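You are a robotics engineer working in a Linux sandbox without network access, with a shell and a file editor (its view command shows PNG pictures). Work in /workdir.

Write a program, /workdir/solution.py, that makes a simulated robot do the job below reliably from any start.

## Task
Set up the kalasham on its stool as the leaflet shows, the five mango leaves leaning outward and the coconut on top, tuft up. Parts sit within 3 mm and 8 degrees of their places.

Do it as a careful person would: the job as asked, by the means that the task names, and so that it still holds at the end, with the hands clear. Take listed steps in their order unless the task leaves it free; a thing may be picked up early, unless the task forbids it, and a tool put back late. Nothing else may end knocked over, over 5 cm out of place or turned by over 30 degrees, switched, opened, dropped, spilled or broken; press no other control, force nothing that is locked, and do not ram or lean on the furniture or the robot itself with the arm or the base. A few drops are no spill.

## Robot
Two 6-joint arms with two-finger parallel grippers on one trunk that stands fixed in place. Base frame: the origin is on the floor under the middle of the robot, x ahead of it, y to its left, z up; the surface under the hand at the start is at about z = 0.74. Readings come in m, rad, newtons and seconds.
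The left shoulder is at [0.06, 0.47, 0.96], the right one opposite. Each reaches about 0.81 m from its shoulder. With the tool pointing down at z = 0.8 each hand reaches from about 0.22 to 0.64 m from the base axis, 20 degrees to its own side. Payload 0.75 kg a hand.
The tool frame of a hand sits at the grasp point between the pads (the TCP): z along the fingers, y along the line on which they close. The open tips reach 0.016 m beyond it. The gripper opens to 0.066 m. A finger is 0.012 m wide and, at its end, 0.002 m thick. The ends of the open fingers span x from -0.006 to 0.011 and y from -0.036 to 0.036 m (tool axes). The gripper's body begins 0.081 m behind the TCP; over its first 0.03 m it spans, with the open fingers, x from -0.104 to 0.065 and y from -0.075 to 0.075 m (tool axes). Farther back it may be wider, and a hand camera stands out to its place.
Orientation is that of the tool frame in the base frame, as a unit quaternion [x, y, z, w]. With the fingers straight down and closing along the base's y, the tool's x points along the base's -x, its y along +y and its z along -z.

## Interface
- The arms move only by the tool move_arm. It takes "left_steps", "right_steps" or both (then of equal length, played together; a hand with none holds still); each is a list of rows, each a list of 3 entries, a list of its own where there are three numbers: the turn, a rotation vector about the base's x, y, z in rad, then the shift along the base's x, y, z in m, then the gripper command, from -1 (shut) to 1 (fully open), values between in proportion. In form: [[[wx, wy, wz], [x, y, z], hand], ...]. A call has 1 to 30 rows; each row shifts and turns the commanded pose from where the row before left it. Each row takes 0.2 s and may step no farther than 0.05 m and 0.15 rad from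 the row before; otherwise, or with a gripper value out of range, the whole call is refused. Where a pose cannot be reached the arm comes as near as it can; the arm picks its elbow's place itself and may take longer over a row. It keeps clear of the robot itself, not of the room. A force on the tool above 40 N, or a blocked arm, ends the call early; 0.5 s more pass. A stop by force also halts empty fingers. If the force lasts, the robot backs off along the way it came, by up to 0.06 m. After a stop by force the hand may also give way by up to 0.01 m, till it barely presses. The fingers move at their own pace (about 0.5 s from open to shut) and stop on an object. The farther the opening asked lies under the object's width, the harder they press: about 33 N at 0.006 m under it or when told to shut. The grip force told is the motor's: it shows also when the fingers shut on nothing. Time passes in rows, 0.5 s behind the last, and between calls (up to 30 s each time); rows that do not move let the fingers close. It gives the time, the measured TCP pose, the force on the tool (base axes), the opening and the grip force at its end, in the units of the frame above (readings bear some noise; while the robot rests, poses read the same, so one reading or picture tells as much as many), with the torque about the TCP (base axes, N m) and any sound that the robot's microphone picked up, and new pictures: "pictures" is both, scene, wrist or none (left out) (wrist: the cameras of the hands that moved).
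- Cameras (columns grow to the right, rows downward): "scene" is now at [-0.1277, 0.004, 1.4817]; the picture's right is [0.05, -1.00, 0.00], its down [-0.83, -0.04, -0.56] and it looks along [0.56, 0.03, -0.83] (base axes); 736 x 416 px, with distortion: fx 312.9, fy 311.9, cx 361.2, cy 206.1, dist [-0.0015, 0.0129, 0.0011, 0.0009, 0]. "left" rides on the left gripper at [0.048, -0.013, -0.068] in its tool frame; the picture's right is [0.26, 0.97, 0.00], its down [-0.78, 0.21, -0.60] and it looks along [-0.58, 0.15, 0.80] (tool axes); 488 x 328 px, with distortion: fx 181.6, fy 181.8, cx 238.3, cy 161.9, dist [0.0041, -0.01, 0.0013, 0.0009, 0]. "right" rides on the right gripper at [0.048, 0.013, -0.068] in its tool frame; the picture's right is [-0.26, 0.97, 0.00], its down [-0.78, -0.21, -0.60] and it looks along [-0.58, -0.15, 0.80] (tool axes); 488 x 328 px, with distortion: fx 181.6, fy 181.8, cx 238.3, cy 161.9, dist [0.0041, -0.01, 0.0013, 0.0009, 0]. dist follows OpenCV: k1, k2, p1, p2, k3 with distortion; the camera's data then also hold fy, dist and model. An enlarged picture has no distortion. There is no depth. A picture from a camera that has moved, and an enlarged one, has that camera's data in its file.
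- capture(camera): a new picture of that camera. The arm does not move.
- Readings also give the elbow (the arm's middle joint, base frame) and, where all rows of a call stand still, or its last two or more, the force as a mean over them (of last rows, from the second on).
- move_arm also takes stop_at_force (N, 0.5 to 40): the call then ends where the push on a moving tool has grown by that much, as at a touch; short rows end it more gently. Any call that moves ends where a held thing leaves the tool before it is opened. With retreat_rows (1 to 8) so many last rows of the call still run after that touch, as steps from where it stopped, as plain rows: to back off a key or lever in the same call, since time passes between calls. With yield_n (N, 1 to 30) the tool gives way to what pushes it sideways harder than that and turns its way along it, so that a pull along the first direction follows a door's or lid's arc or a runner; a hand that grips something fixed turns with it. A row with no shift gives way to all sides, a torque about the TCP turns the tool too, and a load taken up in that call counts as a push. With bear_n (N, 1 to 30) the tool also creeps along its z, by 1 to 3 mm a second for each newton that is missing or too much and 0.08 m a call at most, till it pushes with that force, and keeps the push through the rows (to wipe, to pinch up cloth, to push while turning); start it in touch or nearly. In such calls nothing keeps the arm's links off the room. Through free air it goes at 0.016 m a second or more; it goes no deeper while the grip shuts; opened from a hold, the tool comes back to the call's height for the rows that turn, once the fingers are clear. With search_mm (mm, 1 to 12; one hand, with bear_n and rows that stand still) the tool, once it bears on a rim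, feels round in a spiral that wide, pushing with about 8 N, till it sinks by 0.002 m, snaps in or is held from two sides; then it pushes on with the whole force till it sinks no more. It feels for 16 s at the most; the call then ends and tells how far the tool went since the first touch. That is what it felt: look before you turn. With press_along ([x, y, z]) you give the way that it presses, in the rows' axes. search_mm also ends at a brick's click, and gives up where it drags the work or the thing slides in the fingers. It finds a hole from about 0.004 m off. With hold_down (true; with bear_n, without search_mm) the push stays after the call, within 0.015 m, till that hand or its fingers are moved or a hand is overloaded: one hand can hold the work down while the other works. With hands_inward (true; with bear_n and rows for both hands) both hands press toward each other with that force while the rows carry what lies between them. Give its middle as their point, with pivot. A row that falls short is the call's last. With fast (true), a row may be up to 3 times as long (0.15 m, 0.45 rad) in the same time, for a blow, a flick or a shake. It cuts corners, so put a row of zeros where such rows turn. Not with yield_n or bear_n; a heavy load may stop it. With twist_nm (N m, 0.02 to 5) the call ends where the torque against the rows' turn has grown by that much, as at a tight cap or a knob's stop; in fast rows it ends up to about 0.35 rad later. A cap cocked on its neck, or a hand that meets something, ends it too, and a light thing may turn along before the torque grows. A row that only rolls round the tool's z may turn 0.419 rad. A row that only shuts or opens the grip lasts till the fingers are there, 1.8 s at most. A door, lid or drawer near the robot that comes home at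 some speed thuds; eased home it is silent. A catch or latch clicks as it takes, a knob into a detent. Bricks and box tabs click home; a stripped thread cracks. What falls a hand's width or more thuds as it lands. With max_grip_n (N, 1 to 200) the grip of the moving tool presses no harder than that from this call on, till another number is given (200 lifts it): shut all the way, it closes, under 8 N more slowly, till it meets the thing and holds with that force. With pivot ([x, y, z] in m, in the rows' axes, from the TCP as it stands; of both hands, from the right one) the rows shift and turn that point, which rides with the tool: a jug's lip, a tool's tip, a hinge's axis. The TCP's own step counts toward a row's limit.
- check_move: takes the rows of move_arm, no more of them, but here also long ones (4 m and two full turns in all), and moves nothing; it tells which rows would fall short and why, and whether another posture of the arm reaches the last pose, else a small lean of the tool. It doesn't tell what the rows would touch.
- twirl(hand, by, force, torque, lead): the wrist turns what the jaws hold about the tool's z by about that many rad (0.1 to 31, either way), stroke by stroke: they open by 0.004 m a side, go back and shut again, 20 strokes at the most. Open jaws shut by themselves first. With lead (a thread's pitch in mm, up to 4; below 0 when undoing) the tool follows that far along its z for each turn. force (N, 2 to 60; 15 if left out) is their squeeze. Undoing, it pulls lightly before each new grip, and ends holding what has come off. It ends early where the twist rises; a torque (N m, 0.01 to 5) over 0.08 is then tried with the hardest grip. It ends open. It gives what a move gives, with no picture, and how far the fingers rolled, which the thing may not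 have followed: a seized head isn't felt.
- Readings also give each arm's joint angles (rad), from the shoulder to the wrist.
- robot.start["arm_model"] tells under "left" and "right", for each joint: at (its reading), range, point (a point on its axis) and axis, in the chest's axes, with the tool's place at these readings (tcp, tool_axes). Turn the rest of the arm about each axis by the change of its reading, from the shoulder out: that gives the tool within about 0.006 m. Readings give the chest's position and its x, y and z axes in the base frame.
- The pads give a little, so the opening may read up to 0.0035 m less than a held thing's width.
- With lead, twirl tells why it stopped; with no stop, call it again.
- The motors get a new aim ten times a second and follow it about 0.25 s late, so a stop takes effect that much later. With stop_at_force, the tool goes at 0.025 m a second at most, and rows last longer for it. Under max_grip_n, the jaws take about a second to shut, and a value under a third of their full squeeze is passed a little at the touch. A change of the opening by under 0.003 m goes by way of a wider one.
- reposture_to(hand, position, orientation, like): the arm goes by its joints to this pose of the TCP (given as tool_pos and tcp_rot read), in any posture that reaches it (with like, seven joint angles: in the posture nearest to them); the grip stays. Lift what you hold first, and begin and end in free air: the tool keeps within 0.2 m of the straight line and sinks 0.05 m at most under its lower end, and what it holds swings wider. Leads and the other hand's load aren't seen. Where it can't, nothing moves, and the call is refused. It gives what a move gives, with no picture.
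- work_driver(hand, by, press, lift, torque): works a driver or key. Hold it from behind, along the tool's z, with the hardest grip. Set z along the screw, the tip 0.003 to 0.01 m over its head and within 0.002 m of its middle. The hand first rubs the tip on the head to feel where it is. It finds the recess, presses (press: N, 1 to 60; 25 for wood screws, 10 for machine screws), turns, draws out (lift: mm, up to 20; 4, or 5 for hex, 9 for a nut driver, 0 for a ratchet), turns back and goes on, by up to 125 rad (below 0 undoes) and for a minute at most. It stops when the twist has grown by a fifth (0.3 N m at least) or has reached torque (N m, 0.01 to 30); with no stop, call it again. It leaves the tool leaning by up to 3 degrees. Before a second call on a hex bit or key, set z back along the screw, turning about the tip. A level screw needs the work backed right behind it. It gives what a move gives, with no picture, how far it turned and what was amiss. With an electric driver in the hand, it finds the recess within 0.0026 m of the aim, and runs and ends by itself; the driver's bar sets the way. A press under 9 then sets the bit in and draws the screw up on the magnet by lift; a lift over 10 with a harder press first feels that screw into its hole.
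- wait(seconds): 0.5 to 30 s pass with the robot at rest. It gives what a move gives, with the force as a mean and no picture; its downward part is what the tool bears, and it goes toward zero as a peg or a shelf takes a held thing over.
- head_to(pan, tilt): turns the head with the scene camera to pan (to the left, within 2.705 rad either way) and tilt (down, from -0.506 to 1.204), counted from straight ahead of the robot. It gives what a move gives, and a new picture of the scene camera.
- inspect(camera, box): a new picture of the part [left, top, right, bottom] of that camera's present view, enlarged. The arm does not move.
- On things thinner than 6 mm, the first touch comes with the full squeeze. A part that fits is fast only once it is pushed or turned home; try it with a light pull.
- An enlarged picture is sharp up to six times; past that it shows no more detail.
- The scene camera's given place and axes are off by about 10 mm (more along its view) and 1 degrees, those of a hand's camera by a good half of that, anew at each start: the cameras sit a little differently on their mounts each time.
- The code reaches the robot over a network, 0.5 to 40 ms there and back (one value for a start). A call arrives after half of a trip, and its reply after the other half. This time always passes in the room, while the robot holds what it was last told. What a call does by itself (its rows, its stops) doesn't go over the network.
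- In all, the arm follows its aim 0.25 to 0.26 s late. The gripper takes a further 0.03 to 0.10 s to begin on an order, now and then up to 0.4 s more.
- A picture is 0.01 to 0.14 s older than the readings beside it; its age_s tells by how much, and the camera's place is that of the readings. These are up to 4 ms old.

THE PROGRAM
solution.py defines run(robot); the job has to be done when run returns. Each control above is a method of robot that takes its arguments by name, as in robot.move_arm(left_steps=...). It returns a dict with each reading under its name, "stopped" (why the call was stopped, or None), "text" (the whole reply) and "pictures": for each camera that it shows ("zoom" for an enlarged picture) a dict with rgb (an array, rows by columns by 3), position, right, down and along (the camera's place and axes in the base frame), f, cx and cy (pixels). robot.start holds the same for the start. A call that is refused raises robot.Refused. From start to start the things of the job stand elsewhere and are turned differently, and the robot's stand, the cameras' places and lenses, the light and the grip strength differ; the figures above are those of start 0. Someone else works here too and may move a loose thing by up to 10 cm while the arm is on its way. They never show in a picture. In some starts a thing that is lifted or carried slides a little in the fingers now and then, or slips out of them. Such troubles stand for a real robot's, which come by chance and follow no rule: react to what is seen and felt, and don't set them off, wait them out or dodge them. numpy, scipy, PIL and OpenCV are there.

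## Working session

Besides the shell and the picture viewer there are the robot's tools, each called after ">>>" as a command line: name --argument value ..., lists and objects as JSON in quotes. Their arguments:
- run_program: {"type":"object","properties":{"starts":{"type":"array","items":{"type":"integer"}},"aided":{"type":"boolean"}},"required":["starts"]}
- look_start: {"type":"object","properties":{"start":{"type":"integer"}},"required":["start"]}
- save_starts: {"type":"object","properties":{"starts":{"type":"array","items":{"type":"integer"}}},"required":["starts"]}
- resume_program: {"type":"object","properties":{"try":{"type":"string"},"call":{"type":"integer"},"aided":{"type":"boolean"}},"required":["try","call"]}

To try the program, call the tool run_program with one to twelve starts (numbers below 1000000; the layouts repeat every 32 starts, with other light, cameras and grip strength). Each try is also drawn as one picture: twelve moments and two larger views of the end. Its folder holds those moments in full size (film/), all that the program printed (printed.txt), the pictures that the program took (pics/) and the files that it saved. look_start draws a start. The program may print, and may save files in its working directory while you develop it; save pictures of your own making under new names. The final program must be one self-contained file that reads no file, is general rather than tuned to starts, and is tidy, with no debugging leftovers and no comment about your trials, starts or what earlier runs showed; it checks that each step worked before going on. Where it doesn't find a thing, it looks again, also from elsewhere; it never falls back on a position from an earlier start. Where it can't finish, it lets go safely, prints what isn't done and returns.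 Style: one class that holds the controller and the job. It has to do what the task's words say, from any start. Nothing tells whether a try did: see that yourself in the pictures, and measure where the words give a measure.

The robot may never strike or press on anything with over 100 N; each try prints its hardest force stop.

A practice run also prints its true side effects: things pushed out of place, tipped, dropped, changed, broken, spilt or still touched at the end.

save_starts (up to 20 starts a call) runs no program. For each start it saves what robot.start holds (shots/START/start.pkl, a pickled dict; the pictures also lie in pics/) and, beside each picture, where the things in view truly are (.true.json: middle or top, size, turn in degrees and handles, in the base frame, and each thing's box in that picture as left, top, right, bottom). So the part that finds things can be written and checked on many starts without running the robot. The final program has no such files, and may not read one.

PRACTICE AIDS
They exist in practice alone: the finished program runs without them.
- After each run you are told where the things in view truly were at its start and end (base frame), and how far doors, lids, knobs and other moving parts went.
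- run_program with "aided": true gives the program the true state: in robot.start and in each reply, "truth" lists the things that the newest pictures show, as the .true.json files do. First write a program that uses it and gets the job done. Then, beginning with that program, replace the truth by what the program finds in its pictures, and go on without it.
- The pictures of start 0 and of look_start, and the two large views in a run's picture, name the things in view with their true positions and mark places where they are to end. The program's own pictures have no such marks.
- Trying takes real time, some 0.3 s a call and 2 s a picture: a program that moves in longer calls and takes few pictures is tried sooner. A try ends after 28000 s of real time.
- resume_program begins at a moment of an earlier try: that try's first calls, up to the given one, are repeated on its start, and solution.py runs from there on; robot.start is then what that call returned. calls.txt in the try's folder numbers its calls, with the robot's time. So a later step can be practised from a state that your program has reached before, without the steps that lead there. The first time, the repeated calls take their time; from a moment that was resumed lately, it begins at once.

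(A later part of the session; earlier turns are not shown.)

```bash
cd /workdir; cat src/r_skills.py src/t_job.py src/z_run.py
```

```text
    # ------------------------------------------------------------ taking, passing and setting down

    def approach(self, hand, name, grasp):
        """Brings the open fingers before a part, where that hand's camera sees it well, and measures it again."""
        T, middle = self.where(name), self.middle(name)
        before_it = back(T @ grasp['at'], STANDOFF)
        tools = [turned(back(before_it, far), turn, middle)
                 for far, turn in zip(self.random.uniform(0, 0.03, 60), self.random.normal(0, 20 * DEG, (60, 3)))]
        q, straight = postures(self.arm[hand], np.array(tools)), self.reach(hand, before_it)
        things = self.obstacles(hand)
        q = q[(slack(q) > 0.05) & (travel(q, straight) < 0.17) & (self.clearance(hand, q, things, WIDEST) > 6 * MM)]
        self.opening[hand] = WIDEST if len(q) else grasp['opening']
        others = [thing for thing in things if length((thing[1] - T).ravel()) > 1e-9]
        focus = carry(T @ grasp['at'], FINGERTIP)
        post = self.best_view(hand, q[:16], [(self.shape(name), T)], focus, others, straight)[0] if len(q) else straight
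        self.go(hand, post, still=3)
        own, head = self.views((hand, 'scene'), self.extent(name), name)
        worth, = self.measure({name: doubt(3 * MM, 4 * DEG)}, [dict(own, doubt=doubt(0, 0)), dict(head, doubt=VIEW_DOUBT[1])])
        if worth < SURE:
            raise Setback(f'the {kind_of(name)} is not where it was')

    def pinch(self, hand, tool, grasp):
        """Goes in to a tool frame and shuts the fingers."""
        self.opening[hand] = grasp['opening']
        self.go(hand, self.reach(hand, back(tool, 45 * MM)), still=2)
        self.settle(hand, back(tool, 22 * MM), tool, limit=1.1 * MM)
        self.glide(hand, back(tool, 11 * MM), tool, still=2)
        self.grip(hand, 0)
        if abs(self.width(hand) - grasp['width']) > 6 * MM or self.width(hand) < (grasp['width'] - 2 * MM) / 2:
            width = self.width(hand)
            self.let_go(hand, grasp['opening'])
            raise Setback(f'the fingers shut to {width / MM:.0f} mm instead of {grasp["width"] / MM:.0f}')

    def let_go(self, hand, opening):
        """Opens the fingers and draws them back."""
        if self.held[hand] is not None:
            name = self.held[hand][0]
            if self.held[OTHER[hand]] is None or self.held[OTHER[hand]][0] != name:
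                self.at[name] = self.where(name)
        self.held[hand] = None
        self.grip(hand, opening)
        tool = linkage(self.arm[hand], self.wanted[hand])[0]
        way = np.array([back(tool, far * MM) for far in (10, 20, 32, 45)])
        self.glide(hand, *way[slack(postures(self.arm[hand], way)) > -0.05], pace=0.25)

    def come_to(self, name):
        """Brings a hand before a loose part. Gives the hand, its grasp and the part's frame as that hand sees it."""
        _, hand, grasp = self.best_grasp(name, self.at[name])
        for _ in range(3):
            if hand is None:
                raise Setback(f'there is no way to grasp the {kind_of(name)}')
            self.rest(OTHER[hand])
            self.approach(hand, name, grasp)
            seen = self.at[name]
            sunk = lowered(self.shape(name), seen, -UP, self.ground())[2, 3] - seen[2, 3]
            sunk = sunk if -3 * MM < sunk < 6 * MM else 0
            self.at[name] = raised(seen, sunk)
            looker, (_, hand, grasp) = hand, self.best_grasp(name, self.at[name], loyalty=3)
            if hand == looker and travel(postures(self.arm[hand], back(seen @ grasp['at'], STANDOFF)), self.wanted[hand]) < 0.25:
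                return hand, grasp, seen
        raise Setback(f'no grasp of the {kind_of(name)} stays possible')

    def take(self, name):
        """Picks a loose part up. A grasp that fails is remembered."""
        hand, grasp, seen = self.come_to(name)
        self.tried.append(seen @ grasp['at'])
        self.pinch(hand, seen @ grasp['at'], grasp)
        if name in self.done:
            self.done.remove(name)
        self.held[hand] = (name, inverse(grasp['holds']))
        self.lift(hand, grasp['opening'], self.at.pop(name))
        self.tried.pop()

    def draw_out(self, hand):
        """Draws a leaf up out of its slot, in a grip too light to wedge it there."""
        tool = self.tool(hand)
        self.play(hand, [], still=4, max_grip_n=5)
        for step in range(9):
            risen = (self.tool(hand) - tool)[2, 3]
            if risen > 17 * MM:
                return self.play(hand, [], still=5, max_grip_n=200)
            q = self.reach(hand, raised(tool, risen + 4 * MM))
            self.play(hand, [q + (0.2 + 0.05 * step) * SAG * levers(self.arm[hand], q, FINGERTIP)], still=2)
        self.glide(hand, self.tool(hand))
        self.play(hand, [], still=1, max_grip_n=200)
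        raise Setback('the leaf is stuck in its slot')

    def lift(self, hand, opening, T):
        """Lifts what the fingers have shut on from a frame. If it is stuck or not held well, it is let go again."""
        name, tool = self.held[hand][0], self.tool(hand)
        low, high = raised(tool, 25 * MM), shifted(tool, rise(kind_of(name), T))
        try:
            if name in LEAVES and T[2, 2] > 0.97:
                self.draw_out(hand)
            self.glide(hand, low, high, pace=0.25, still=3)
            self.learn(hand, 0.7)
            if not self.check_load(hand):
                self.go(hand, self.reach(hand, high))
                self.glide(hand, low, raised(tool, 3 * MM), pace=0.25)
                raise Setback(f'the {kind_of(name)} is not in the hand as it should be')
        except Setback:
            self.let_go(hand, opening)
            self.at[name] = T
            raise

    def show(self, hand):
        """Raises and turns a hand so that the head sees more of its load."""
        (name, G), tool = self.held[hand], self.tool(hand)
        tools = [raised(turned(tool, turn, tool[:3, 3]), 50 * MM) for turn in self.random.normal(0, 35 * DEG, (80, 3))]
        q = postures(self.arm[hand], np.array(tools))
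        q = q[(slack(q) > 0.08) & (travel(q, self.wanted[hand]) < 0.35)]
        q = q[self.clearance(hand, q, self.obstacles(hand), carried=self.held[hand]) > 12 * MM][:12]

        def doubt_left(posture):
            limbs = self.limbs(hand, posture)
            T = limbs[0][1] @ G
            return blur(self.insight('scene', self.head, [(self.shape(name), T)], carry(T, self.shape(name)['middle']), limbs))

        if len(q):
            self.go(hand, min(q, key=doubt_left), still=3)

    def check_load(self, hand):
        """Measures how a part lies in the fingers. Gives whether it was seen there."""
        for attempt in range(3):
            if self.width(hand) < EMPTY:
                break
            if attempt:
                self.show(hand)
            if self.measure_load(hand, (30 + 30 * attempt) * MM):
                return True
        return False

    def measure_load(self, hand, margin):
        name, G = self.held[hand]
        tool, shape = self.tool(hand), self.shape(name)
        views = self.views((hand, 'scene'), self.extent(name, margin), name)
        views = [dict(views[0], doubt=doubt(0.3 * MM, 0)), dict(views[1], doubt=VIEW_DOUBT[1])]
        best = dict(worth=0)
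        for swung in (0, 18, -18, 36, -36, 60, -60, 90, -90):
            T = turned(tool @ G, tool[:3, 1] * swung * DEG, carry(tool, FINGERTIP))
            spread = swinging(tool, carry(T, shape['middle']), 2 * MM, 7 * DEG)
            (result,), moved = fit([(shape, T, spread)], views)
            best = max(best, rated(kind_of(name), shape, result, moved), key=lambda item: item['worth'])
            if best['worth'] > 0.55:
                break
        if best['worth'] > SURE:
            self.note(name, best['T'])
        return best['worth'] > SURE

    def centre_marigold(self):
        """Grips the marigold where it lies askew on the pot, holds it level just over its seat and lets it go."""
        hand, grasp, seen = self.come_to('marigold')
        self.pinch(hand, seen @ grasp['at'], grasp)
        tool = raised(self.seat_for('marigold'), 4 * MM) @ grasp['at']
        self.glide(hand, raised(self.tool(hand), 3 * MM), raised(tool, 2 * MM), tool, still=2)
        for _ in range(2):
            if length(self.miss(hand, tool, FINGERTIP)) > MM:
                self.learn(hand, 0.8)
                self.glide(hand, tool, still=2)
        self.let_go(hand, grasp['opening'])
        self.at['marigold'] = self.seat_for('marigold')
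        self.count_done('marigold')
        self.review()

    def pass_over(self, giver):
        """Passes a leaf to the other hand. Gives whether a way to do so was found."""
        name, taker = self.held[giver][0], OTHER[giver]
        plan = self.meeting(giver)
        if plan is None:
            return False
        q, grasp = plan
        self.rest(taker)
        self.go(giver, q, still=3)
        self.approach(taker, name, grasp)
        self.pinch(taker, self.where(name) @ grasp['at'], grasp)
        self.held[taker] = (name, inverse(grasp['holds']))
        self.let_go(giver, self.width(giver) + 12 * MM)
        self.rest(giver)
        if not self.check_load(taker):
            raise Setback('the leaf was not passed on as it should be')
        return True

    def put_down(self, hand):
        """Sets a hand's load down on the felt."""
        name, G = self.held[hand]
        goal = self.spare_place(hand)
        if goal is None:
            raise Setback(f'there is no place to put the {kind_of(name)} down')
        tool = goal @ inverse(G)
        self.go(hand, self.reach(hand, raised(tool, 40 * MM)), still=3)
        self.settle(hand, raised(tool, 12 * MM), tool, limit=2 * MM)
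        self.glide(hand, raised(tool, -MM), still=2)
        self.let_go(hand, self.width(hand) + 10 * MM)

    def measure_on(self, name, posts, shift, turn):
        """Measures a part together with what it is to sit on. Gives whether both were made out."""
        support = SEATS[kind_of(name)].support
        views = self.looks(posts, np.vstack([self.extent(name, 8 * MM), self.extent(support, 5 * MM)]))
        return min(self.measure(paired(name, shift, turn), self.veiled(views, name, support))) > SURE

    def misfit(self, name):
        """How far a part is beside its seat, how far above it, and by what angle it is off."""
        T, seat = self.where(name), self.seat_for(name)
        return length((T - seat)[:2, 3]), (T - seat)[2, 3], gap(T, seat)[1]

    def line_up(self, hand, seat, lead, posts, extra=0):
        """Brings a held part over its seat, shifted by a lead, and measures it there. Gives its height over the
        seat, the change of posture per metre of height, and by how many times the allowed it would miss going down.

        The shoulder alone does the lowering, as the other joints would stick and slip on the way."""
        name, G = self.held[hand]
        way, foot = SEATS[kind_of(name)], UP * self.shape(name)['skin'][:, 2].min()
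        point, tool = carry(G, foot), shifted(seat, lead + way.entry * UP) @ inverse(G)
        q = self.reach(hand, tool)
        lift = np.eye(6)[1] / levers(self.arm[hand], q, point)[1]
        hover = raised(linkage(self.arm[hand], q + (way.hover - way.entry) * lift)[0], extra)
        self.settle(hand, hover, raised(hover, -10 * MM), point, 0.7 * MM + extra / 8)
        if not self.measure_on(name, posts, 1.5 * MM + extra / 14, (2 + extra / (7 * MM)) * DEG):
            raise Setback(f'the {kind_of(name)} and the {way.support} cannot be made out together')
        seat = shifted(self.seat_for(name), lead)
        height = (carry(self.where(name), foot) - carry(seat, foot))[2]
        entering = linkage(self.arm[hand], self.posture(hand) - (height - way.entry) * lift)[0] @ self.held[hand][1]
        aside = length((carry(entering, foot) - carry(seat, foot))[:2])
        return height, lift, max(aside / (0.8 * MM), gap(entering, seat)[1] / way.lean)

    def bring(self, hand, seat):
        """Carries a part to well over its seat. Gives whether it still lies in the fingers as it did."""
        name, G = self.held[hand]
        self.go(hand, self.reach(hand, raised(seat, SEATS[kind_of(name)].hover + 30 * MM) @ inverse(G)), still=3)
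        if name in HEAVY and not self.check_load(hand):
            raise Setback(f'the {kind_of(name)} is not in the hand as it should be')
        return angle(G[:3, 2], self.held[hand][1][:3, 2]) < 6 * DEG

    def posts_for(self, hand, seat):
        """Posts from which a held part is seen well together with its seat, out of the way of the arm that holds it."""
        name, G = self.held[hand]
        shape, way = self.shape(name), SEATS[kind_of(name)]
        high, tool, low = (raised(seat, height) @ inverse(G) for height in (way.hover + 30 * MM, way.hover, way.drop))
        arm = [limb for T in (high, low) for limb in self.limbs(hand, self.reach(hand, T))]
        arm += self.limbs(hand, self.reach(hand, back(low, 45 * MM)))[1:]
        parts, things = [(shape, tool @ G), (self.shape(way.support), self.at[way.support])], self.solids(way.support)
        focus = carry(raised(seat, way.hover - 4 * MM), UP * shape['skin'][:, 2].min())
        own = self.insight(hand, tool @ self.arm[hand]['mount'], parts, focus, things + [(arm[0][0], tool)])
        posts = self.lookouts(OTHER[hand], parts, focus, things + arm, own)
        return posts + [(hand, None)] * int(blur(own) < 5 or len(posts) < 2)

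    def place(self, hand, seat, posts):
        """Lines a held part up over its seat, by what the cameras see, lowers it and lets it go.

        The pot and the collar have some play, which is used to keep them over the middle of the stool."""
        name = self.held[hand][0]
        way, stacked = SEATS[kind_of(name)], name in ('pot', 'collar')
        lead = limited(-self.astray.get(way.support, 0 * UP), 0.8 * MM) * stacked
        self.line_up(hand, seat, lead, posts, 14 * MM)
        for attempt in range(10):
            height, lift, miss = self.line_up(hand, self.seat_for(name), lead, posts)
            if miss > 1 + 0.15 * attempt:
                continue
            hover = self.wanted[hand]
            self.move(hand, [hover - (height - (way.drop or -1.5 * MM)) * lift], 0.1, still=2)
            if way.drop:
                break
            seen = self.measure_on(name, posts, 2 * MM, 3 * DEG)
            aside, above, _ = self.misfit(name)
            if name in LEAVES and aside < 3 * MM and above < way.stuck:
                self.move(hand, [self.wanted[hand] - np.clip(2 * above - 2 * MM, 0, 8 * MM) * lift], 0.1, still=1)
                break
            if name not in LEAVES and seen and aside < 1.8 * MM and above < way.stuck:
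                if not stacked or length(self.offset(name)) < (1.2 + 0.2 * attempt) * MM:
                    break
                lead = limited(lead - 0.6 * self.offset(name), 1.3 * MM)
            self.move(hand, [hover + 0.2 * height * lift], 0.15, still=1)
        else:
            raise Setback(f'the {kind_of(name)} does not go into its place')
        self.let_go(hand, self.width(hand) + 10 * MM)

    def offset(self, name):
        """How far a part is beside the middle of the stool, summed up through its supports."""
        own = self.middle(name) - carry(self.seat_for(name), self.shape(name)['middle'])
        return own * [1, 1, 0] + self.astray.get(SEATS[kind_of(name)].support, 0)

    def sits_well(self, name):
        """Whether a part is where it belongs. A leaf that is down in its socket can't be far off; of the others,
        most is asked while nothing has been put on them."""
        aside, above, turn = self.misfit(name)
        if name in LEAVES:
            return aside < 4 * MM and above < 2.6 * MM and turn < 9 * DEG
        if name != self.done[-1] or self.placings[name] > 3:
            return aside < 4 * MM and abs(above) < 3 * MM and turn < 8 * DEG
        self.astray[name] = self.offset(name)
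        centred = name == 'coconut' or length(self.astray[name]) < 2.3 * MM
        return centred and max(aside, abs(above)) < 2.3 * MM and turn < dict(collar=6, marigold=5).get(name, 3) * DEG

    def seated(self, name, posts):
        """Measures a part that has been let go on its support. Gives whether it sits well."""
        self.at[name] = self.seat_for(name)
        return self.measure_on(name, posts, 3 * MM, 5 * DEG) and self.sits_well(name)

    def count_done(self, name):
        self.done.append(name)
        self.placings[name] += 1
    # ------------------------------------------------------------ the job

    def on_stool(self, name):
        return length((self.middle(name) - self.at['stool'][:3, 3])[:2]) < 0.1 and self.middle(name)[2] > self.at['stool'][2, 3]

    def easiest(self, names):
        return min(names, key=lambda name: self.best_grasp(name, self.at[name])[0]) if len(names) > 1 else names[0]

    def fetch(self, name):
        """Gets the part, or one like it, into a hand."""
        alike = [other for other in PARTS if kind_of(other) == kind_of(name) and other not in self.done]
        if not any(other in self.at for other in alike):
            self.search(name)
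        known = [other for other in alike if other in self.at]
        known = [other for other in known if self.on_stool(other)] or self.locate(self.easiest(known))
        if not known:
            raise Setback(f'the {kind_of(name)} is not where it was')
        self.take(self.easiest(known))

    def advance(self, name):
        """Takes the job one step toward having a part in its place."""
        self.relays.clear()
        hand = next((hand for hand in HANDS if self.held[hand]), None)
        above = [other for other in self.done if stage(other) > stage(name) and other != 'marigold']
        if hand is None and not above and name == 'marigold' and name in self.at and max(self.misfit(name)[:2]) < 12 * MM:
            return self.centre_marigold()
        if hand is None:
            return self.take(above[-1]) if above else self.fetch(name)
        held, G = self.held[hand]
        if stage(held) != stage(name):
            return self.put_down(hand)
        seats = self.next_seats(held)
        cost, = self.placing(hand, held, inverse(G)[None], np.array([self.width(hand)]))
        cost += self.carrying(hand, held, self.wanted[hand], seats @ inverse(G))
        seat = seats[cost.argmin()]
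        if cost.min() == np.inf:
            if held not in LEAVES or not self.pass_over(hand):
                self.put_down(hand)
        elif self.bring(hand, seat):
            posts = self.posts_for(hand, seat)
            self.place(hand, seat, posts)
            self.count_done(held)
            if not self.seated(held, posts):
                raise Setback(f'the {kind_of(held)} does not sit well')

    def judge(self, name, views):
        """Measures a part that should be in its place. Gives whether it sits well, or None if it isn't there."""
        support = SEATS[kind_of(name)].support
        if support not in self.at or name == 'pot' and 'ring' not in self.at:
            return None
        self.at[name] = self.seat_for(name)
        shown = [outline(view, self.shape(name), self.at[name])[0] for view in self.veiled(views, name)]
        if sum(map(len, shown)) < 45:
            return True
        if name == 'collar':
            self.at[name] = best_turn(self.shape(name), self.at[name], np.arange(-36, 36, 9), self.veiled(views, name)[:1])['T']
        laden = name == 'pot' and 'collar' in self.done
        spreads = {name: doubt(2.5 * MM, (0.5 if laden else 4) * DEG), support: doubt(0.5 * MM, 0.2 * DEG)}
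        return self.sits_well(name) if self.measure(spreads, self.veiled(views, name, support), 5)[0] > SURE else None

    def review(self):
        """Measures the stool and all that stands on it; what is amiss in three looks counts as not done."""
        free = [hand for hand in HANDS if not self.held[hand]]
        for hand in free:
            self.rest(hand)
        self.follow_stool()
        doubtful, askew = sorted(self.done, key=stage), {}
        for _ in range(3):
            if not doubtful:
                break
            hand = max(free, key=lambda hand: SIDE[hand] * self.at['stool'][1, 3] + self.random.uniform(0, 0.1))
            top = [name for name in doubtful if stage(name) >= stage(doubtful[-1]) - 1]
            posts = self.lookouts(hand, [(self.shape(name), self.at[name]) for name in top],
                                  np.mean([self.at[name][:3, 3] for name in top], 0),
                                  self.solids(*top) + self.limbs(OTHER[hand]) + self.loads())
            views = self.looks(posts, np.vstack([self.extent(name) for name in ['stool'] + self.done]))
            self.rest(hand)
            for name in list(doubtful):
                verdict = self.judge(name, views)
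                if verdict:
                    doubtful.remove(name)
                elif verdict is not None:
                    askew[name] = self.at[name]
        for name in doubtful:
            self.done.remove(name)
            del self.at[name]
            if name in askew:
                self.at[name] = askew[name]

    def recover(self):
        """After a setback: finds out what the hands still hold and what still stands."""
        for hand in HANDS:
            if self.width(hand) < EMPTY:
                self.held[hand] = None
        if all(self.held.values()):
            giver = min(HANDS, key=self.width)
            self.let_go(giver, self.width(giver) + 12 * MM)
        for hand in HANDS:
            if self.held[hand]:
                self.rest(OTHER[hand])
                self.rest(hand)
                self.check_load(hand)
        self.review()

    def work(self):
        """Goes on till all sits well, or till it has been set back too often."""
        setbacks, shaken, reviewed = 0, False, set()
        for _ in range(150):
            try:
                todo = [name for name in PARTS if name not in self.done]
                if not self.ready:
                    self.prepare()
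                elif shaken:
                    self.recover()
                    shaken, reviewed = False, set(self.done)
                elif todo in ([], ['coconut']) and reviewed != set(self.done):
                    self.review()
                    reviewed = set(self.done)
                elif todo:
                    self.advance(todo[0])
                else:
                    break
            except (Setback, LookupError, ValueError) as setback:
                self.report(f'Setback: {setback}.')
                setbacks, shaken = setbacks + 1, self.ready
                if setbacks > self.patience:
                    break

    def finish(self):
        """Puts down what the hands still hold, takes them clear and tells how far the job has got."""
        for hand in HANDS:
            for _ in range(3):
                with suppress(Setback):
                    if self.held[hand]:
                        self.put_down(hand)
                    self.rest(hand)
                    break
        missing = [name for name in PARTS if name not in self.done]
        self.report('Not in place: ' + ', '.join(missing) + '.' if missing else 'The kalasham is set up.')

    def report(self, text):
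        print(text)


def run(robot):
    job = Kalasham(robot)
    job.work()
    job.finish()
```

```bash
cd /workdir; cat src/g_grasps.py src/m_core.py src/n_route.py src/o_calib.py
```

```text
# ---------------------------------------------------------------- grasps and seats

LEAVES = tuple(f'leaf{number}' for number in range(1, 6))
PARTS = ('ring', 'pot', 'marigold', 'collar') + LEAVES + ('coconut',)
HEAVY = ('pot', 'collar', 'coconut')
FURNITURE = ('table', 'board', 'wall', 'trunk')
# For each part: what it sits on and how high; the heights over its seat at which it is lined up, has to be
# centred and is let go; how far over its seat it may stick and still slide in; how far it may lean as it goes in.
Seat = namedtuple('Seat', 'support height hover entry drop stuck lean')
SEATS = {kind: Seat(support, *np.array(sizes) * MM, lean * DEG) for kind, support, *sizes, lean in (
    ('ring', 'stool', 4.2, 11, 5, 0, 4.2, 2.0), ('pot', 'stool', 7.4, 13, 1, 0, 2.5, 1.0),
    ('marigold', 'pot', 72.8, 42, 35, 35, 0, 3.0), ('collar', 'pot', 83.4, 20, 2, 0, 2.5, 2.0),
    ('leaf', 'collar', 18.0, 20, 11, 0, 7.5, 2.5), ('coconut', 'collar', 13.0, 14, 1, 0, 2.5, 1.5))}
SOCKETS = frame(spin(2, np.arange(5) * 72 * DEG)) @ frame(p=(44.5 * MM, 0, 0))
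FINGERTIP = np.array([3, 0, 16]) * MM
STANDOFF, LIFT = 60 * MM, 60 * MM
DETOUR = 4.0


def kind_of(name):
    return name.rstrip('0123456789')


def stage(name):
    """The step of the leaflet that a part belongs to."""
    return list(SEATS).index(kind_of(name))


def back(T, distance):
    """Tool frames drawn back along their fingers."""
    return T @ frame(p=-distance * UP)


def raised(T, height):
    return shifted(T, height * UP)


def paired(name, shift, turn):
    """The doubts about a part and about what it sits on."""
    support = SEATS[kind_of(name)].support
    return {name: doubt(shift, turn), support: doubt(1.5 * MM, 0.3 * DEG if support == 'stool' else DEG)}


def symmetries(kind):
    """The turns that leave a part looking the same."""
    count = dict(leaf=1, collar=5).get(kind, 24)
    turns = spin(2, np.arange(count) * 2 * np.pi / count)
    return frame(np.vstack([turns, turns @ spin(0, np.pi)]) if kind in ('ring', 'marigold') else turns)


def pinches(kind, shape):
    """Ways to pinch a part (mm, degrees): point, closing line, approach, turns about the closing line,
    depths of the fingertips, width and cost."""
    leans = (0, 15, -15, 30, -30, 42, -42)
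    if kind == 'ring':
        return [((32.5 - abs(lean) / 40, lean * (0.115 + abs(lean) / 420), 5), EX, -UP, (lean,), (7, 4), 5 + abs(lean) / 10,
                 (lean / 45) ** 2) for lean in leans]
    if kind == 'pot':
        flare = spin(1, 34 * DEG)
        return ([((0, 0, 84 - turn / 7), EY, EX, (turn,), (4,), 61, 1 + abs(turn) / 30) for turn in (-8, 0, 8, 15, 21)]
                + [((29.6, 0, 94.6), flare[:, 0], -flare[:, 2], leans[:5], (5, 3), 3, 0)])
    if kind == 'marigold':
        return [((43.8, 0, 0), spin(1, a * DEG)[:, 0], -spin(1, a * DEG)[:, 2], leans, (5, 3), 16, a / 100)
                for a in (0, 10, 20, 45, 60, 70)]
    if kind == 'collar':
        between = heading(36 * DEG)
        return [((44.5, 0, 28), EX, -UP, leans, (6, 3.5), 9, 0), ((44.5, 0, 28), EY, -UP, leans + (55,), (6, 3.5), 14.4, 4.5),
                ((21.4, 0, 6), EX, UP, leans[:5], (6, 3.5), 3, 1), (45 * between + 17.5 * UP, UP, -between, leans[:3], (6,), 3, 1)]
    if kind == 'coconut':
        return [((0, 0, 119), EY, -UP, range(0, 151, 15), (10, 6), 28, 0)]
    found = [((0, 0, 19), EX, EY, (0, 30, -30, 180, 150, 210), (6, 3.5), 3, 1.5),
             ((0, 0, 19), EY, EX, range(-15, 76, 15), (6, 3.5), 8, 1.5)]
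    for i in (28, 56, 84, 112):
        point, along = shape['spine'][i] / MM, shape['along'][i]
        found.append((point, np.cross(along, EY), EY, range(-45, 226, 15), (6, 0, -5), 2, i / 200))
        if 40 < i < 90:
            found.append((point, EY, np.cross(EY, along), range(-45, 46, 15), (6, 3), 2 * shape['half'][i] / MM, 1.0))
    return found


def make_grasps(kind, shape):
    """Arrays of grasps: "at" (the tool in the part's frame), "opening", "width" and "cost"."""
    rows = []
    for point, closing, approach, turns, depths, width, cost in pinches(kind, shape):
        for turn, depth, roll in zip(*combinations(turns, depths, (1, -1))):
            R = axes(rot(closing * turn * DEG) @ approach, roll * closing)
            opening = min((width + dict(collar=12, pot=12).get(kind, 16)) * MM, WIDEST)
            rows.append((frame(R, np.array(point) * MM + depth * MM * R[:, 2] - R @ FINGERTIP), opening, width * MM,
                         cost + (depths[0] - depth) / 14))
    grasps = dict(zip(('at', 'opening', 'width', 'cost'), map(np.array, zip(*rows))))
    free = [gripper_room(back(grasps['at'], far), grasps['opening'], [(shape, np.eye(4))]) for far in (0, 20 * MM)]
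    return subset(grasps, np.min(free, 0) > 2 * MM * (kind == 'leaf'))


def subset(grasps, which):
    return {key: column[which] for key, column in grasps.items()}


def rise(kind, T):
    """The shift that lifts a part off its place; a coconut that lies is stood up by its tuft."""
    lying = T[:3, 2] - UP if kind == 'coconut' and T[2, 2] < 0.8 else 0 * UP
    return LIFT * UP - lying * [0.06, 0.06, 0.06]


def swivelled(at, turns):
    """Tool frames turned about their fingertips."""
    R = Rotation.from_rotvec(turns).as_matrix() @ at[:, :3, :3]
    return frame(R, carry(at, FINGERTIP) - R @ FINGERTIP)


def all_round(kind, grasps, T):
    """The grasps of a turned part at a frame with all their like ones; "holds" is the tool's frame once the part is
    lifted, and "number" is the same for those that hold it alike.

    A coconut that lies is taken across its tuft, and swings round between the fingers till it hangs."""
    turns, lies = symmetries(kind), kind == 'coconut' and T[2, 2] < 0.8
    turn, number = combinations(range(len(turns)), range(len(grasps['at'])))
    at = turns[turn] @ grasps['at'][number]
    grasps = dict(subset(grasps, number), at=at, holds=at, number=number)
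    if not lies:
        return grasps
    up, line = T[2, :3], at[:, :3, 1]
    hang = np.arctan2(np.cross(up, UP) @ line.T, up[2])
    holds = swivelled(at, line * (hang - np.clip(hang, -15 * DEG, 15 * DEG))[:, None])
    return subset(dict(grasps, holds=holds, number=np.arange(len(at)), cost=grasps['cost'] + 2 * np.abs(line @ up)),
                  np.abs(at[:, 2, 2]) < 0.55)


def askew(shape, grasps, T):
    """The grasps of a leaf at a frame, also turned about its rib; "base" is the grasp that each comes from.

    Pinched on its faces a leaf rolls into the fingers; by its rims it stays as it is. In a slot it jams unless it
    is pulled close to its stem."""
    slotted = T[2, 2] > 0.97
    skew, base = combinations((0,) if slotted else (0, 13, -13, 26, -26, 39, -39, 52, -52), range(len(grasps['at'])))
    grasps = subset(grasps, base)
    tips, rolls = carry(grasps['at'], FINGERTIP), np.abs(grasps['at'][:, 1, 1]) < 0.5
    rib = np.where(tips[:, 2:] < shape['spine'][0, 2], UP, shape['along'][cKDTree(shape['spine']).query(tips)[1]])
    at = swivelled(grasps['at'], rib * (skew * DEG)[:, None])
    return subset(dict(grasps, at=at, holds=np.where(rolls[:, None, None], grasps['at'], at), base=base,
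                       number=np.where(rolls, base, np.arange(len(at))),
                       opening=grasps['opening'] + rolls * np.abs(skew) * 0.35 * MM,
                       cost=grasps['cost'] + (skew / np.where(rolls, 30, 20)) ** 2 + slotted * np.abs(tips[:, 0]) / (3 * MM)),
                  rolls | (np.abs(skew) < 30))


def crowding(grasps, at, width):
    """What it costs to take each grasp of a part that another gripper holds: infinite if they would touch."""
    gripper = [(make_fingers(width + 12 * MM), at), (make_housing(), at)]
    free = np.min([gripper_room(back(grasps['at'], far), grasps['opening'], gripper) for far in (0, 20 * MM)], 0)
    return np.where(free > 4 * MM, np.exp(1 - np.abs(free) / (4 * MM)), np.inf)

# ---------------------------------------------------------------- the controller and the job

class Setback(Exception):
    """A step didn't work out; the job looks again and goes on from what it sees."""


class Kalasham:
    """Builds the kalasham: it looks, plans, moves, and checks each step in its pictures."""

    patience = 30

    def __init__(self, robot):
        self.robot, self.reply = robot, robot.start
        self.random = np.random.default_rng(1)
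        self.lens = {name: robot.start['pictures'][name] for name in ('scene',) + HANDS}
        self.mount = {hand: inverse(self.read_frame(hand)) @ camera_frame(self.lens[hand]) for hand in HANDS}
        self.nominal = {hand: make_arm(hand, self.mount[hand]) for hand in HANDS}
        self.arm = dict(self.nominal)
        self.head = camera_frame(self.lens['scene'])
        self.opening = {hand: WIDEST for hand in HANDS}
        self.held = {hand: None for hand in HANDS}
        self.wanted, self.drag, self.aim = {}, {}, {}
        for hand in HANDS:
            self.start_over(hand)
        self.shapes = make_shapes()
        self.grasps = {kind: make_grasps(kind, self.shapes[kind]) for kind in SEATS}
        self.at = dict(trunk=np.eye(4))
        self.white, self.astray = {}, dict(stool=np.zeros(3))
        self.done, self.tried, self.placings = [], [], dict.fromkeys(PARTS, 0)
        self.relays, self.crowds = {}, {}
        self.ready = False

    # ------------------------------------------------------------ readings and motion

    def read_frame(self, hand):
        return frame(Rotation.from_quat(self.reply[hand + '_tcp_rot']).as_matrix(), self.reply[hand + '_tool_pos'])

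    def posture(self, hand, read=None):
        """The motor angles, from the tool's frame as it is read, which is finer than the joint readings."""
        joints = np.delete(self.reply[hand + '_joint angles'], 2) * np.where([1, 0, 0, 1, 0, 1], -SIDE[hand], 1)
        if abs(joints[4]) < 0.1:
            return joints
        read = self.read_frame(hand) if read is None else read
        return joints + wrap(postures(self.nominal[hand], read, np.sign(joints[4])) - joints)

    def tool(self, hand):
        """Where the tool really is."""
        return linkage(self.arm[hand], self.posture(hand))[0]

    def width(self, hand):
        return self.reply[hand + '_grip_width']

    def reach(self, hand, T):
        """The posture for a tool frame."""
        q = postures(self.arm[hand], T)
        if np.min(slack(q)) < -0.05:
            raise Setback(f'the {hand} hand cannot reach there')
        return q

    def asked(self, hand, q):
        """The frame to ask for, so that the soft joints come to a posture."""
        arm = self.nominal[hand]
        return linkage(arm, q + FRICTION * self.drag[hand] + SAG * levers(arm, q, -0.1 * UP))[0]

    def start_over(self, hand):
        """Takes the arm's present posture for the one that it was sent to."""
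        self.wanted[hand], self.drag[hand] = self.posture(hand), np.zeros(6)
        self.learn(hand, 0)

    def learn(self, hand, share):
        """Allows for a share of the last miss in the moves that follow."""
        self.aim[hand] = self.asked(hand, self.wanted[hand] + share * (self.posture(hand) - self.wanted[hand]))

    def play(self, hand, way, still=0, **options):
        """Sends postures as rows, one each, and then rows that stand still."""
        grip = float(np.clip(2 * self.opening[hand] / WIDEST - 1, -1, 1))
        rows = []
        for q in way:
            self.drag[hand] = np.clip(self.drag[hand] + (q - self.wanted[hand]) / 0.004, -1, 1)
            last, T = self.aim[hand], self.asked(hand, q)
            self.wanted[hand], self.aim[hand] = q, T
            turn, shift = rotvec(T[:3, :3] @ last[:3, :3].T), (T - last)[:3, 3]
            count = int(max(length(turn) / 0.148, length(shift) / 0.049)) + 1
            rows += [[(turn / count).tolist(), (shift / count).tolist(), grip]] * count
        rows += [[[0, 0, 0], [0, 0, 0], grip]] * still
        for first in range(0, len(rows), 30):
            try:
                self.reply = self.robot.move_arm(**{hand + '_steps': rows[first:first + 30]}, **options)
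            except self.robot.Refused as refusal:
                self.start_over(hand)
                raise Setback(f'a move of the {hand} arm was refused') from refusal
            if self.reply['stopped'] or 'out of reach' in self.reply['text']:
                self.start_over(hand)
                if self.width(hand) < EMPTY:
                    self.held[hand] = None
                raise Setback(f'the {hand} arm stopped: {self.reply["stopped"] or "out of reach"}')

    def paced(self, hand, corners, pace=1.0):
        """Postures a row apart along a way from the last one through the corners, eased at both ends."""
        corners = np.vstack([self.wanted[hand], corners])
        fine = np.vstack([np.linspace(a, b, 24, endpoint=False) for a, b in zip(corners, corners[1:])] + [corners[-1]])
        T = linkage(self.nominal[hand], fine)[0]
        turn = length(rotvec(T[1:, :3, :3] @ np.swapaxes(T[:-1, :3, :3], 1, 2)))
        cost = np.max([length(np.diff(T[:, :3, 3], axis=0)) / 0.04, turn / 0.13,
                       np.abs(np.diff(fine, axis=0)).max(1) / 0.16], 0) / pace
        done = np.r_[0, np.cumsum(cost + 1e-9)]
        count = int(np.ceil(done[-1] + 0.7))
        shares = np.minimum(0.5 + 0.5 * np.minimum(np.arange(count), np.arange(count)[::-1]), 1)
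        shares = shares if shares.sum() >= done[-1] else np.r_[shares[:1], 1, shares[1:]]
        at = np.cumsum(shares) / shares.sum() * done[-1]
        return np.column_stack([np.interp(at, done, column) for column in fine.T])

    def move(self, hand, corners, pace=1.0, still=0):
        self.play(hand, self.paced(hand, corners, pace), still)

    def glide(self, hand, *frames, pace=0.15, still=1):
        """Moves the tool slowly and straight through frames near by."""
        self.move(hand, self.reach(hand, np.array(frames)), pace, still)

    def miss(self, hand, goal, point):
        """How far a point that rides with the tool is from where a tool frame would have it."""
        return carry(self.tool(hand), point) - carry(goal, point)

    def settle(self, hand, goal, onward, point=FINGERTIP, limit=0.8 * MM):
        """Brings the tool exactly to a frame, each joint running up the way that it will go on."""
        q, line = self.reach(hand, goal), unit((onward - goal)[:3, 3])
        run_up = np.where(self.reach(hand, onward) > q, -RUN_UP, RUN_UP)
        sideways = self.across(hand, q, q + run_up, point, line)
        run_up = run_up * np.clip(6 * MM / sideways, 0.6, 1)
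        for attempt in range(6):
            way = list(self.paced(hand, q + run_up, 0.4))
            self.play(hand, way + [q + run_up * share for share in (1, 0.65, 0.3, 0)], still=2)
            off = self.miss(hand, goal, point)
            if length(off - 0.6 * line * (off @ line)) < limit * (1 + attempt / 8):
                break
            self.learn(hand, 1 if attempt == 0 else 0.6)

    def across(self, hand, a, b, point, line):
        return length(np.cross(np.diff(carry(linkage(self.arm[hand], [a, b])[0], point), axis=0)[0], line))

    def grip(self, hand, opening):
        self.opening[hand] = min(opening, WIDEST)
        self.play(hand, [], still=5)

    # ------------------------------------------------------------ looking

    def eye(self, camera):
        """A view without a picture: what the camera would show now."""
        blind = [part for hand in HANDS for part in self.limbs(hand)[:1 if hand == camera else None]]
        view = dict(lens_view(self.lens[camera], self.head), camera=camera, blind=blind,
                    doubt=VIEW_DOUBT[camera != 'scene'])
        if camera != 'scene':
            view.update(q=self.posture(camera), T=self.tool(camera) @ self.arm[camera]['mount'])
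        return view

    def look(self, camera, points=None, box=None):
        """An enlarged picture that holds the points, as a view from where the camera really is."""
        eye = self.eye(camera)
        size = np.array(eye['rgb'].shape[1::-1])
        if points is not None:
            uv = np.clip(project(eye, points), 0, size)
            half = np.clip(((uv.max(0) - uv.min(0)) / 2 / size).max(), 1 / 12, 0.5) * size
            middle = np.clip((uv.max(0) + uv.min(0)) / 2, half, size - half)
            box = np.r_[middle - half, middle + half]
        box = [int(round(x)) for x in ((0, 0, *size) if box is None else box)]
        picture = self.robot.inspect(camera=camera, box=box)['pictures']['zoom']
        return dict(eye, **lens_view(picture, eye['T']), white=self.white.get(camera))

    def overview(self):
        """The whole work area through the head's camera, put together from enlarged pictures."""
        size = np.array(self.lens['scene']['rgb'].shape[1::-1])
        uv = np.clip(project(self.eye('scene'), WORK_AREA), 0, size)
        tile = size // 4
        counts = np.ceil((uv.max(0) - uv.min(0)) / (tile - 4)).astype(int)
        low = np.minimum(uv.min(0), size - tile)
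        high = np.maximum(uv.max(0) - tile, low)
        corners = np.column_stack(combinations(*[np.linspace(*span) for span in zip(low, high, counts)])).astype(int)
        return dict(mosaic([self.look('scene', box=np.r_[corner, corner + tile]) for corner in corners]), doubt=doubt(0, 0))

    # ------------------------------------------------------------ keeping clear

    def shape(self, name):
        return self.shapes[kind_of(name)]

    def holder(self, name):
        return next((hand for hand in HANDS if self.held[hand] and self.held[hand][0] == name), None)

    def where(self, name):
        """A thing's frame, also while it is held."""
        hand = self.holder(name)
        return self.at[name] if hand is None else self.tool(hand) @ self.held[hand][1]

    def note(self, name, T):
        if kind_of(name) in ('ring', 'marigold') and T[2, 2] < 0:
            T = T @ frame(spin(0, np.pi))
        hand = self.holder(name)
        if hand is None:
            self.at[name] = T
        else:
            self.held[hand] = (name, inverse(self.tool(hand)) @ T)

    def middle(self, name):
        return carry(self.where(name), self.shape(name)['middle'])

    def solids(self, *but):
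        """The things that stand or lie somewhere, with their frames."""
        return [(self.shape(name), T) for name, T in self.at.items() if name not in but]

    def limbs(self, hand, q=None, opening=None):
        """An arm's parts with their frames, the fingers first."""
        T, elbow = linkage(self.arm[hand], self.posture(hand) if q is None else q)
        wrist = carry(T, -WRIST_TO_TCP * UP)
        return [(make_fingers(self.width(hand) if opening is None else opening), T), (make_housing(), T),
                (make_limb(elbow, wrist), np.eye(4)), (make_limb(self.arm[hand]['shoulder'], elbow), np.eye(4))]

    def loads(self, *but):
        """What the hands hold, with its frames."""
        return [(self.shape(held[0]), self.where(held[0])) for held in self.held.values() if held and held[0] not in but]

    def obstacles(self, hand):
        return self.solids() + self.limbs(OTHER[hand]) + self.loads(*(self.held[hand] or ())[:1])

    def clearance(self, hand, q, things, opening=None, carried=None):
        """For each posture, the room that the arm has beyond what it should have."""
        T, elbow = linkage(self.arm[hand], q)
        if opening is None:
            opening = max(self.width(hand), self.opening[hand])
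        forearm = np.linspace(elbow, carry(T, -WRIST_TO_TCP * UP), 7, axis=-2)
        free = np.minimum(gripper_room(T, opening, things), room(forearm, things, 0.08).min(-1) - 0.05)
        if carried is not None:
            free = np.minimum(free, room(carry(T @ carried[1], self.shape(carried[0])['sparse']), things).min(-1) - 4 * MM)
        return free

    def sway(self, hand, a, b, q):
        """How far postures tip the tool beyond what the change from posture a to b calls for."""
        a, b, q = (linkage(self.arm[hand], posture)[0][..., 2, :3] for posture in (a, b, q))
        return (angle(q, a) + angle(q, b) - angle(a, b)) / 2

    def route(self, hand, goal, sway):
        """Corners of a clear way to a posture on which the tool sways no more than so far, or None."""
        arm, start, things = self.arm[hand], self.posture(hand), self.obstacles(hand)
        least = min(self.clearance(hand, np.array([start, goal]), things, carried=self.held[hand]).min() - 2 * MM, 0)

        def clear(a, b):
            """Only near its ends may the way be as tight as they are."""
            q = np.linspace(a, b, int(travel(a, b) / 0.012) + 2)
            needed = np.minimum(least + 0.15 * np.minimum(travel(q, start), travel(q, goal)), 10 * MM)
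            return self.sway(hand, start, goal, q).max() < sway and all(
                (self.clearance(hand, q[part], things, carried=self.held[hand]) >= needed[part]).all()
                for part in (slice(1, None, 5), slice(None)))

        if clear(start, goal):
            return [goal]
        reached = ([[start]], [[goal]])
        for attempt in range(160):
            mine, theirs = reached[attempt % 2], reached[1 - attempt % 2]
            way = mine[self.random.integers(len(mine))] if attempt > 40 else mine[0]
            step = self.random.normal([0, -0.3, 0, 0, 0, 0], [0.12, 0.15, 0.25, 0.2, 0.25, 0.2])
            step += self.random.uniform(0, 0.3) * (rest_posture(hand) - way[-1])
            via = np.clip(way[-1] + step * self.random.uniform(0.4, 1 + attempt / 60), LOWEST, HIGHEST)
            if sway < np.pi:
                last, T = linkage(arm, [way[-1], via])[0]
                via = postures(arm, frame(spin(2, self.random.normal(0, 0.5)) @ last[:3, :3], T[:3, 3]))
            if slack(via) < 0 or not clear(way[-1], via):
                continue
            mine.append(way + [via])
            for rest in sorted(theirs, key=lambda other: travel(other[-1], via))[:3]:
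                if clear(via, rest[-1]):
                    corners = way + [via] + rest[::-1]
                    return (corners[::-1] if attempt % 2 else corners)[1:]
        return None

    def go(self, hand, goal, still=0):
        """Takes an arm to a posture, round whatever is in the way; a heavy load stays as upright as it can."""
        if travel(goal, self.wanted[hand]) < 1e-3 and not still:
            return
        heavy = self.held[hand] and self.held[hand][0] in HEAVY
        for sway in (14 * DEG, 28 * DEG, 4) if heavy else (4,):
            corners = self.route(hand, goal, sway)
            if corners is not None:
                self.move(hand, corners, 0.7 if self.held[hand] else 1.0, still)
                return self.learn(hand, 0.5) if still else None
        raise Setback(f'no clear way for the {hand} arm')

    def rest(self, hand):
        """Takes an arm out of the way, without tipping what it holds."""
        if not self.held[hand]:
            return self.go(hand, rest_posture(hand))
        tool, spots = self.tool(hand), self.random.uniform((0.28, 0.2, 0.92), (0.5, 0.45, 1.05), (400, 3))
        R = spin(2, self.random.normal(0, 1, len(spots))) @ tool[:3, :3]
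        q = postures(self.arm[hand], frame(R, spots * [1, SIDE[hand], 1]))
        q = q[slack(q) > 0.1]
        q = q[np.argsort(travel(q, self.wanted[hand]))[:40]]
        q = q[self.clearance(hand, q, self.obstacles(hand), carried=self.held[hand]) > 13 * MM]
        self.go(hand, q[0] if len(q) else rest_posture(hand), still=3)

    def viewpoints(self, hand, target, near, far, lowest, count=1500):
        """Postures within reach from which a hand's camera sees a point ahead of its fingers."""
        rise, distance = self.random.uniform(lowest, 85 * DEG, count), self.random.uniform(near, far, (count, 1))
        out = heading(self.random.uniform(0, 2 * np.pi, count)) * np.cos(rise)[:, None] + np.sin(rise)[:, None] * UP
        R = axes(-out, self.random.standard_normal((count, 3))) @ spin(0, -self.random.uniform(12, 24, count) * DEG)
        q = postures(self.arm[hand], frame(R, target + out * distance) @ inverse(self.arm[hand]['mount']))
        return q[slack(q) > 0.08]

    # ------------------------------------------------------------ calibration

    def telling_postures(self, hand, count):
        """Postures whose views of the stool tell most about an arm's errors."""
        stool = self.at['stool']
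        q = self.viewpoints(hand, stool[:3, 3], 0.19, 0.3, 35 * DEG, 3000)
        q = q[(np.abs(q[:, 3]) < 2.2) & (np.abs(q[:, 5]) < 2.6)][:250]
        q = q[self.clearance(hand, q, self.obstacles(hand) + [(make_block((400, 600, 75)), frame(p=(0.55, 0, 0.8)))]) > 0.012]

        def sights(errors):
            arm = make_arm(hand, self.mount[hand], errors * ERROR_SPREAD)
            P = into(linkage(arm, q)[0] @ arm['mount'], stool_dots(stool)[::4])
            return (P[..., :2] / P[..., 2:]).reshape(len(q), -1)

        size = len(ERROR_SPREAD)
        J = np.stack([sights(0.01 * step) - sights(0 * step) for step in np.eye(size)], -1) / (0.01 * 0.002)
        gains, known, chosen = np.swapaxes(J, 1, 2) @ J, np.eye(size), []
        for _ in range(count):
            worth = np.linalg.slogdet(known + gains)[1]
            worth[chosen] = -np.inf
            chosen.append(worth.argmax())
            known = known + gains[chosen[-1]]
        return list(q[chosen])

    def calibrate(self):
        """Learns from the stool's dots how the arms and cameras differ from what their readings say."""
        head = camera_frame(self.lens['scene'])
        sightings = []

        def sight(camera, leeway):
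            stool = self.at['stool']
            view = self.look(camera, carry(stool, box_skin(0, np.array([55 * MM + leeway] * 2 + [MM]), 1)))
            found = match_dots(view, stool, 2 * leeway)
            if found is not None:
                sightings.append((view, *found))
                self.arm, self.head, self.at['stool'], misfit = calibrated(sightings, self.mount, head, stool)
            return found is not None

        if not sight('scene', 10 * MM):
            return False
        for hand in HANDS:
            seen = 0
            for _ in range(3):
                todo = self.telling_postures(hand, 8 - seen)
                while todo:
                    q = todo.pop(int(np.argmin(travel(np.array(todo), self.posture(hand)))))
                    with suppress(Setback):
                        self.go(hand, q, still=3)
                        seen += sight(hand, (30 if seen < 3 else 12) * MM)
                if seen >= 7:
                    break
            self.rest(hand)
            if seen < 5:
                return False
        return True
```

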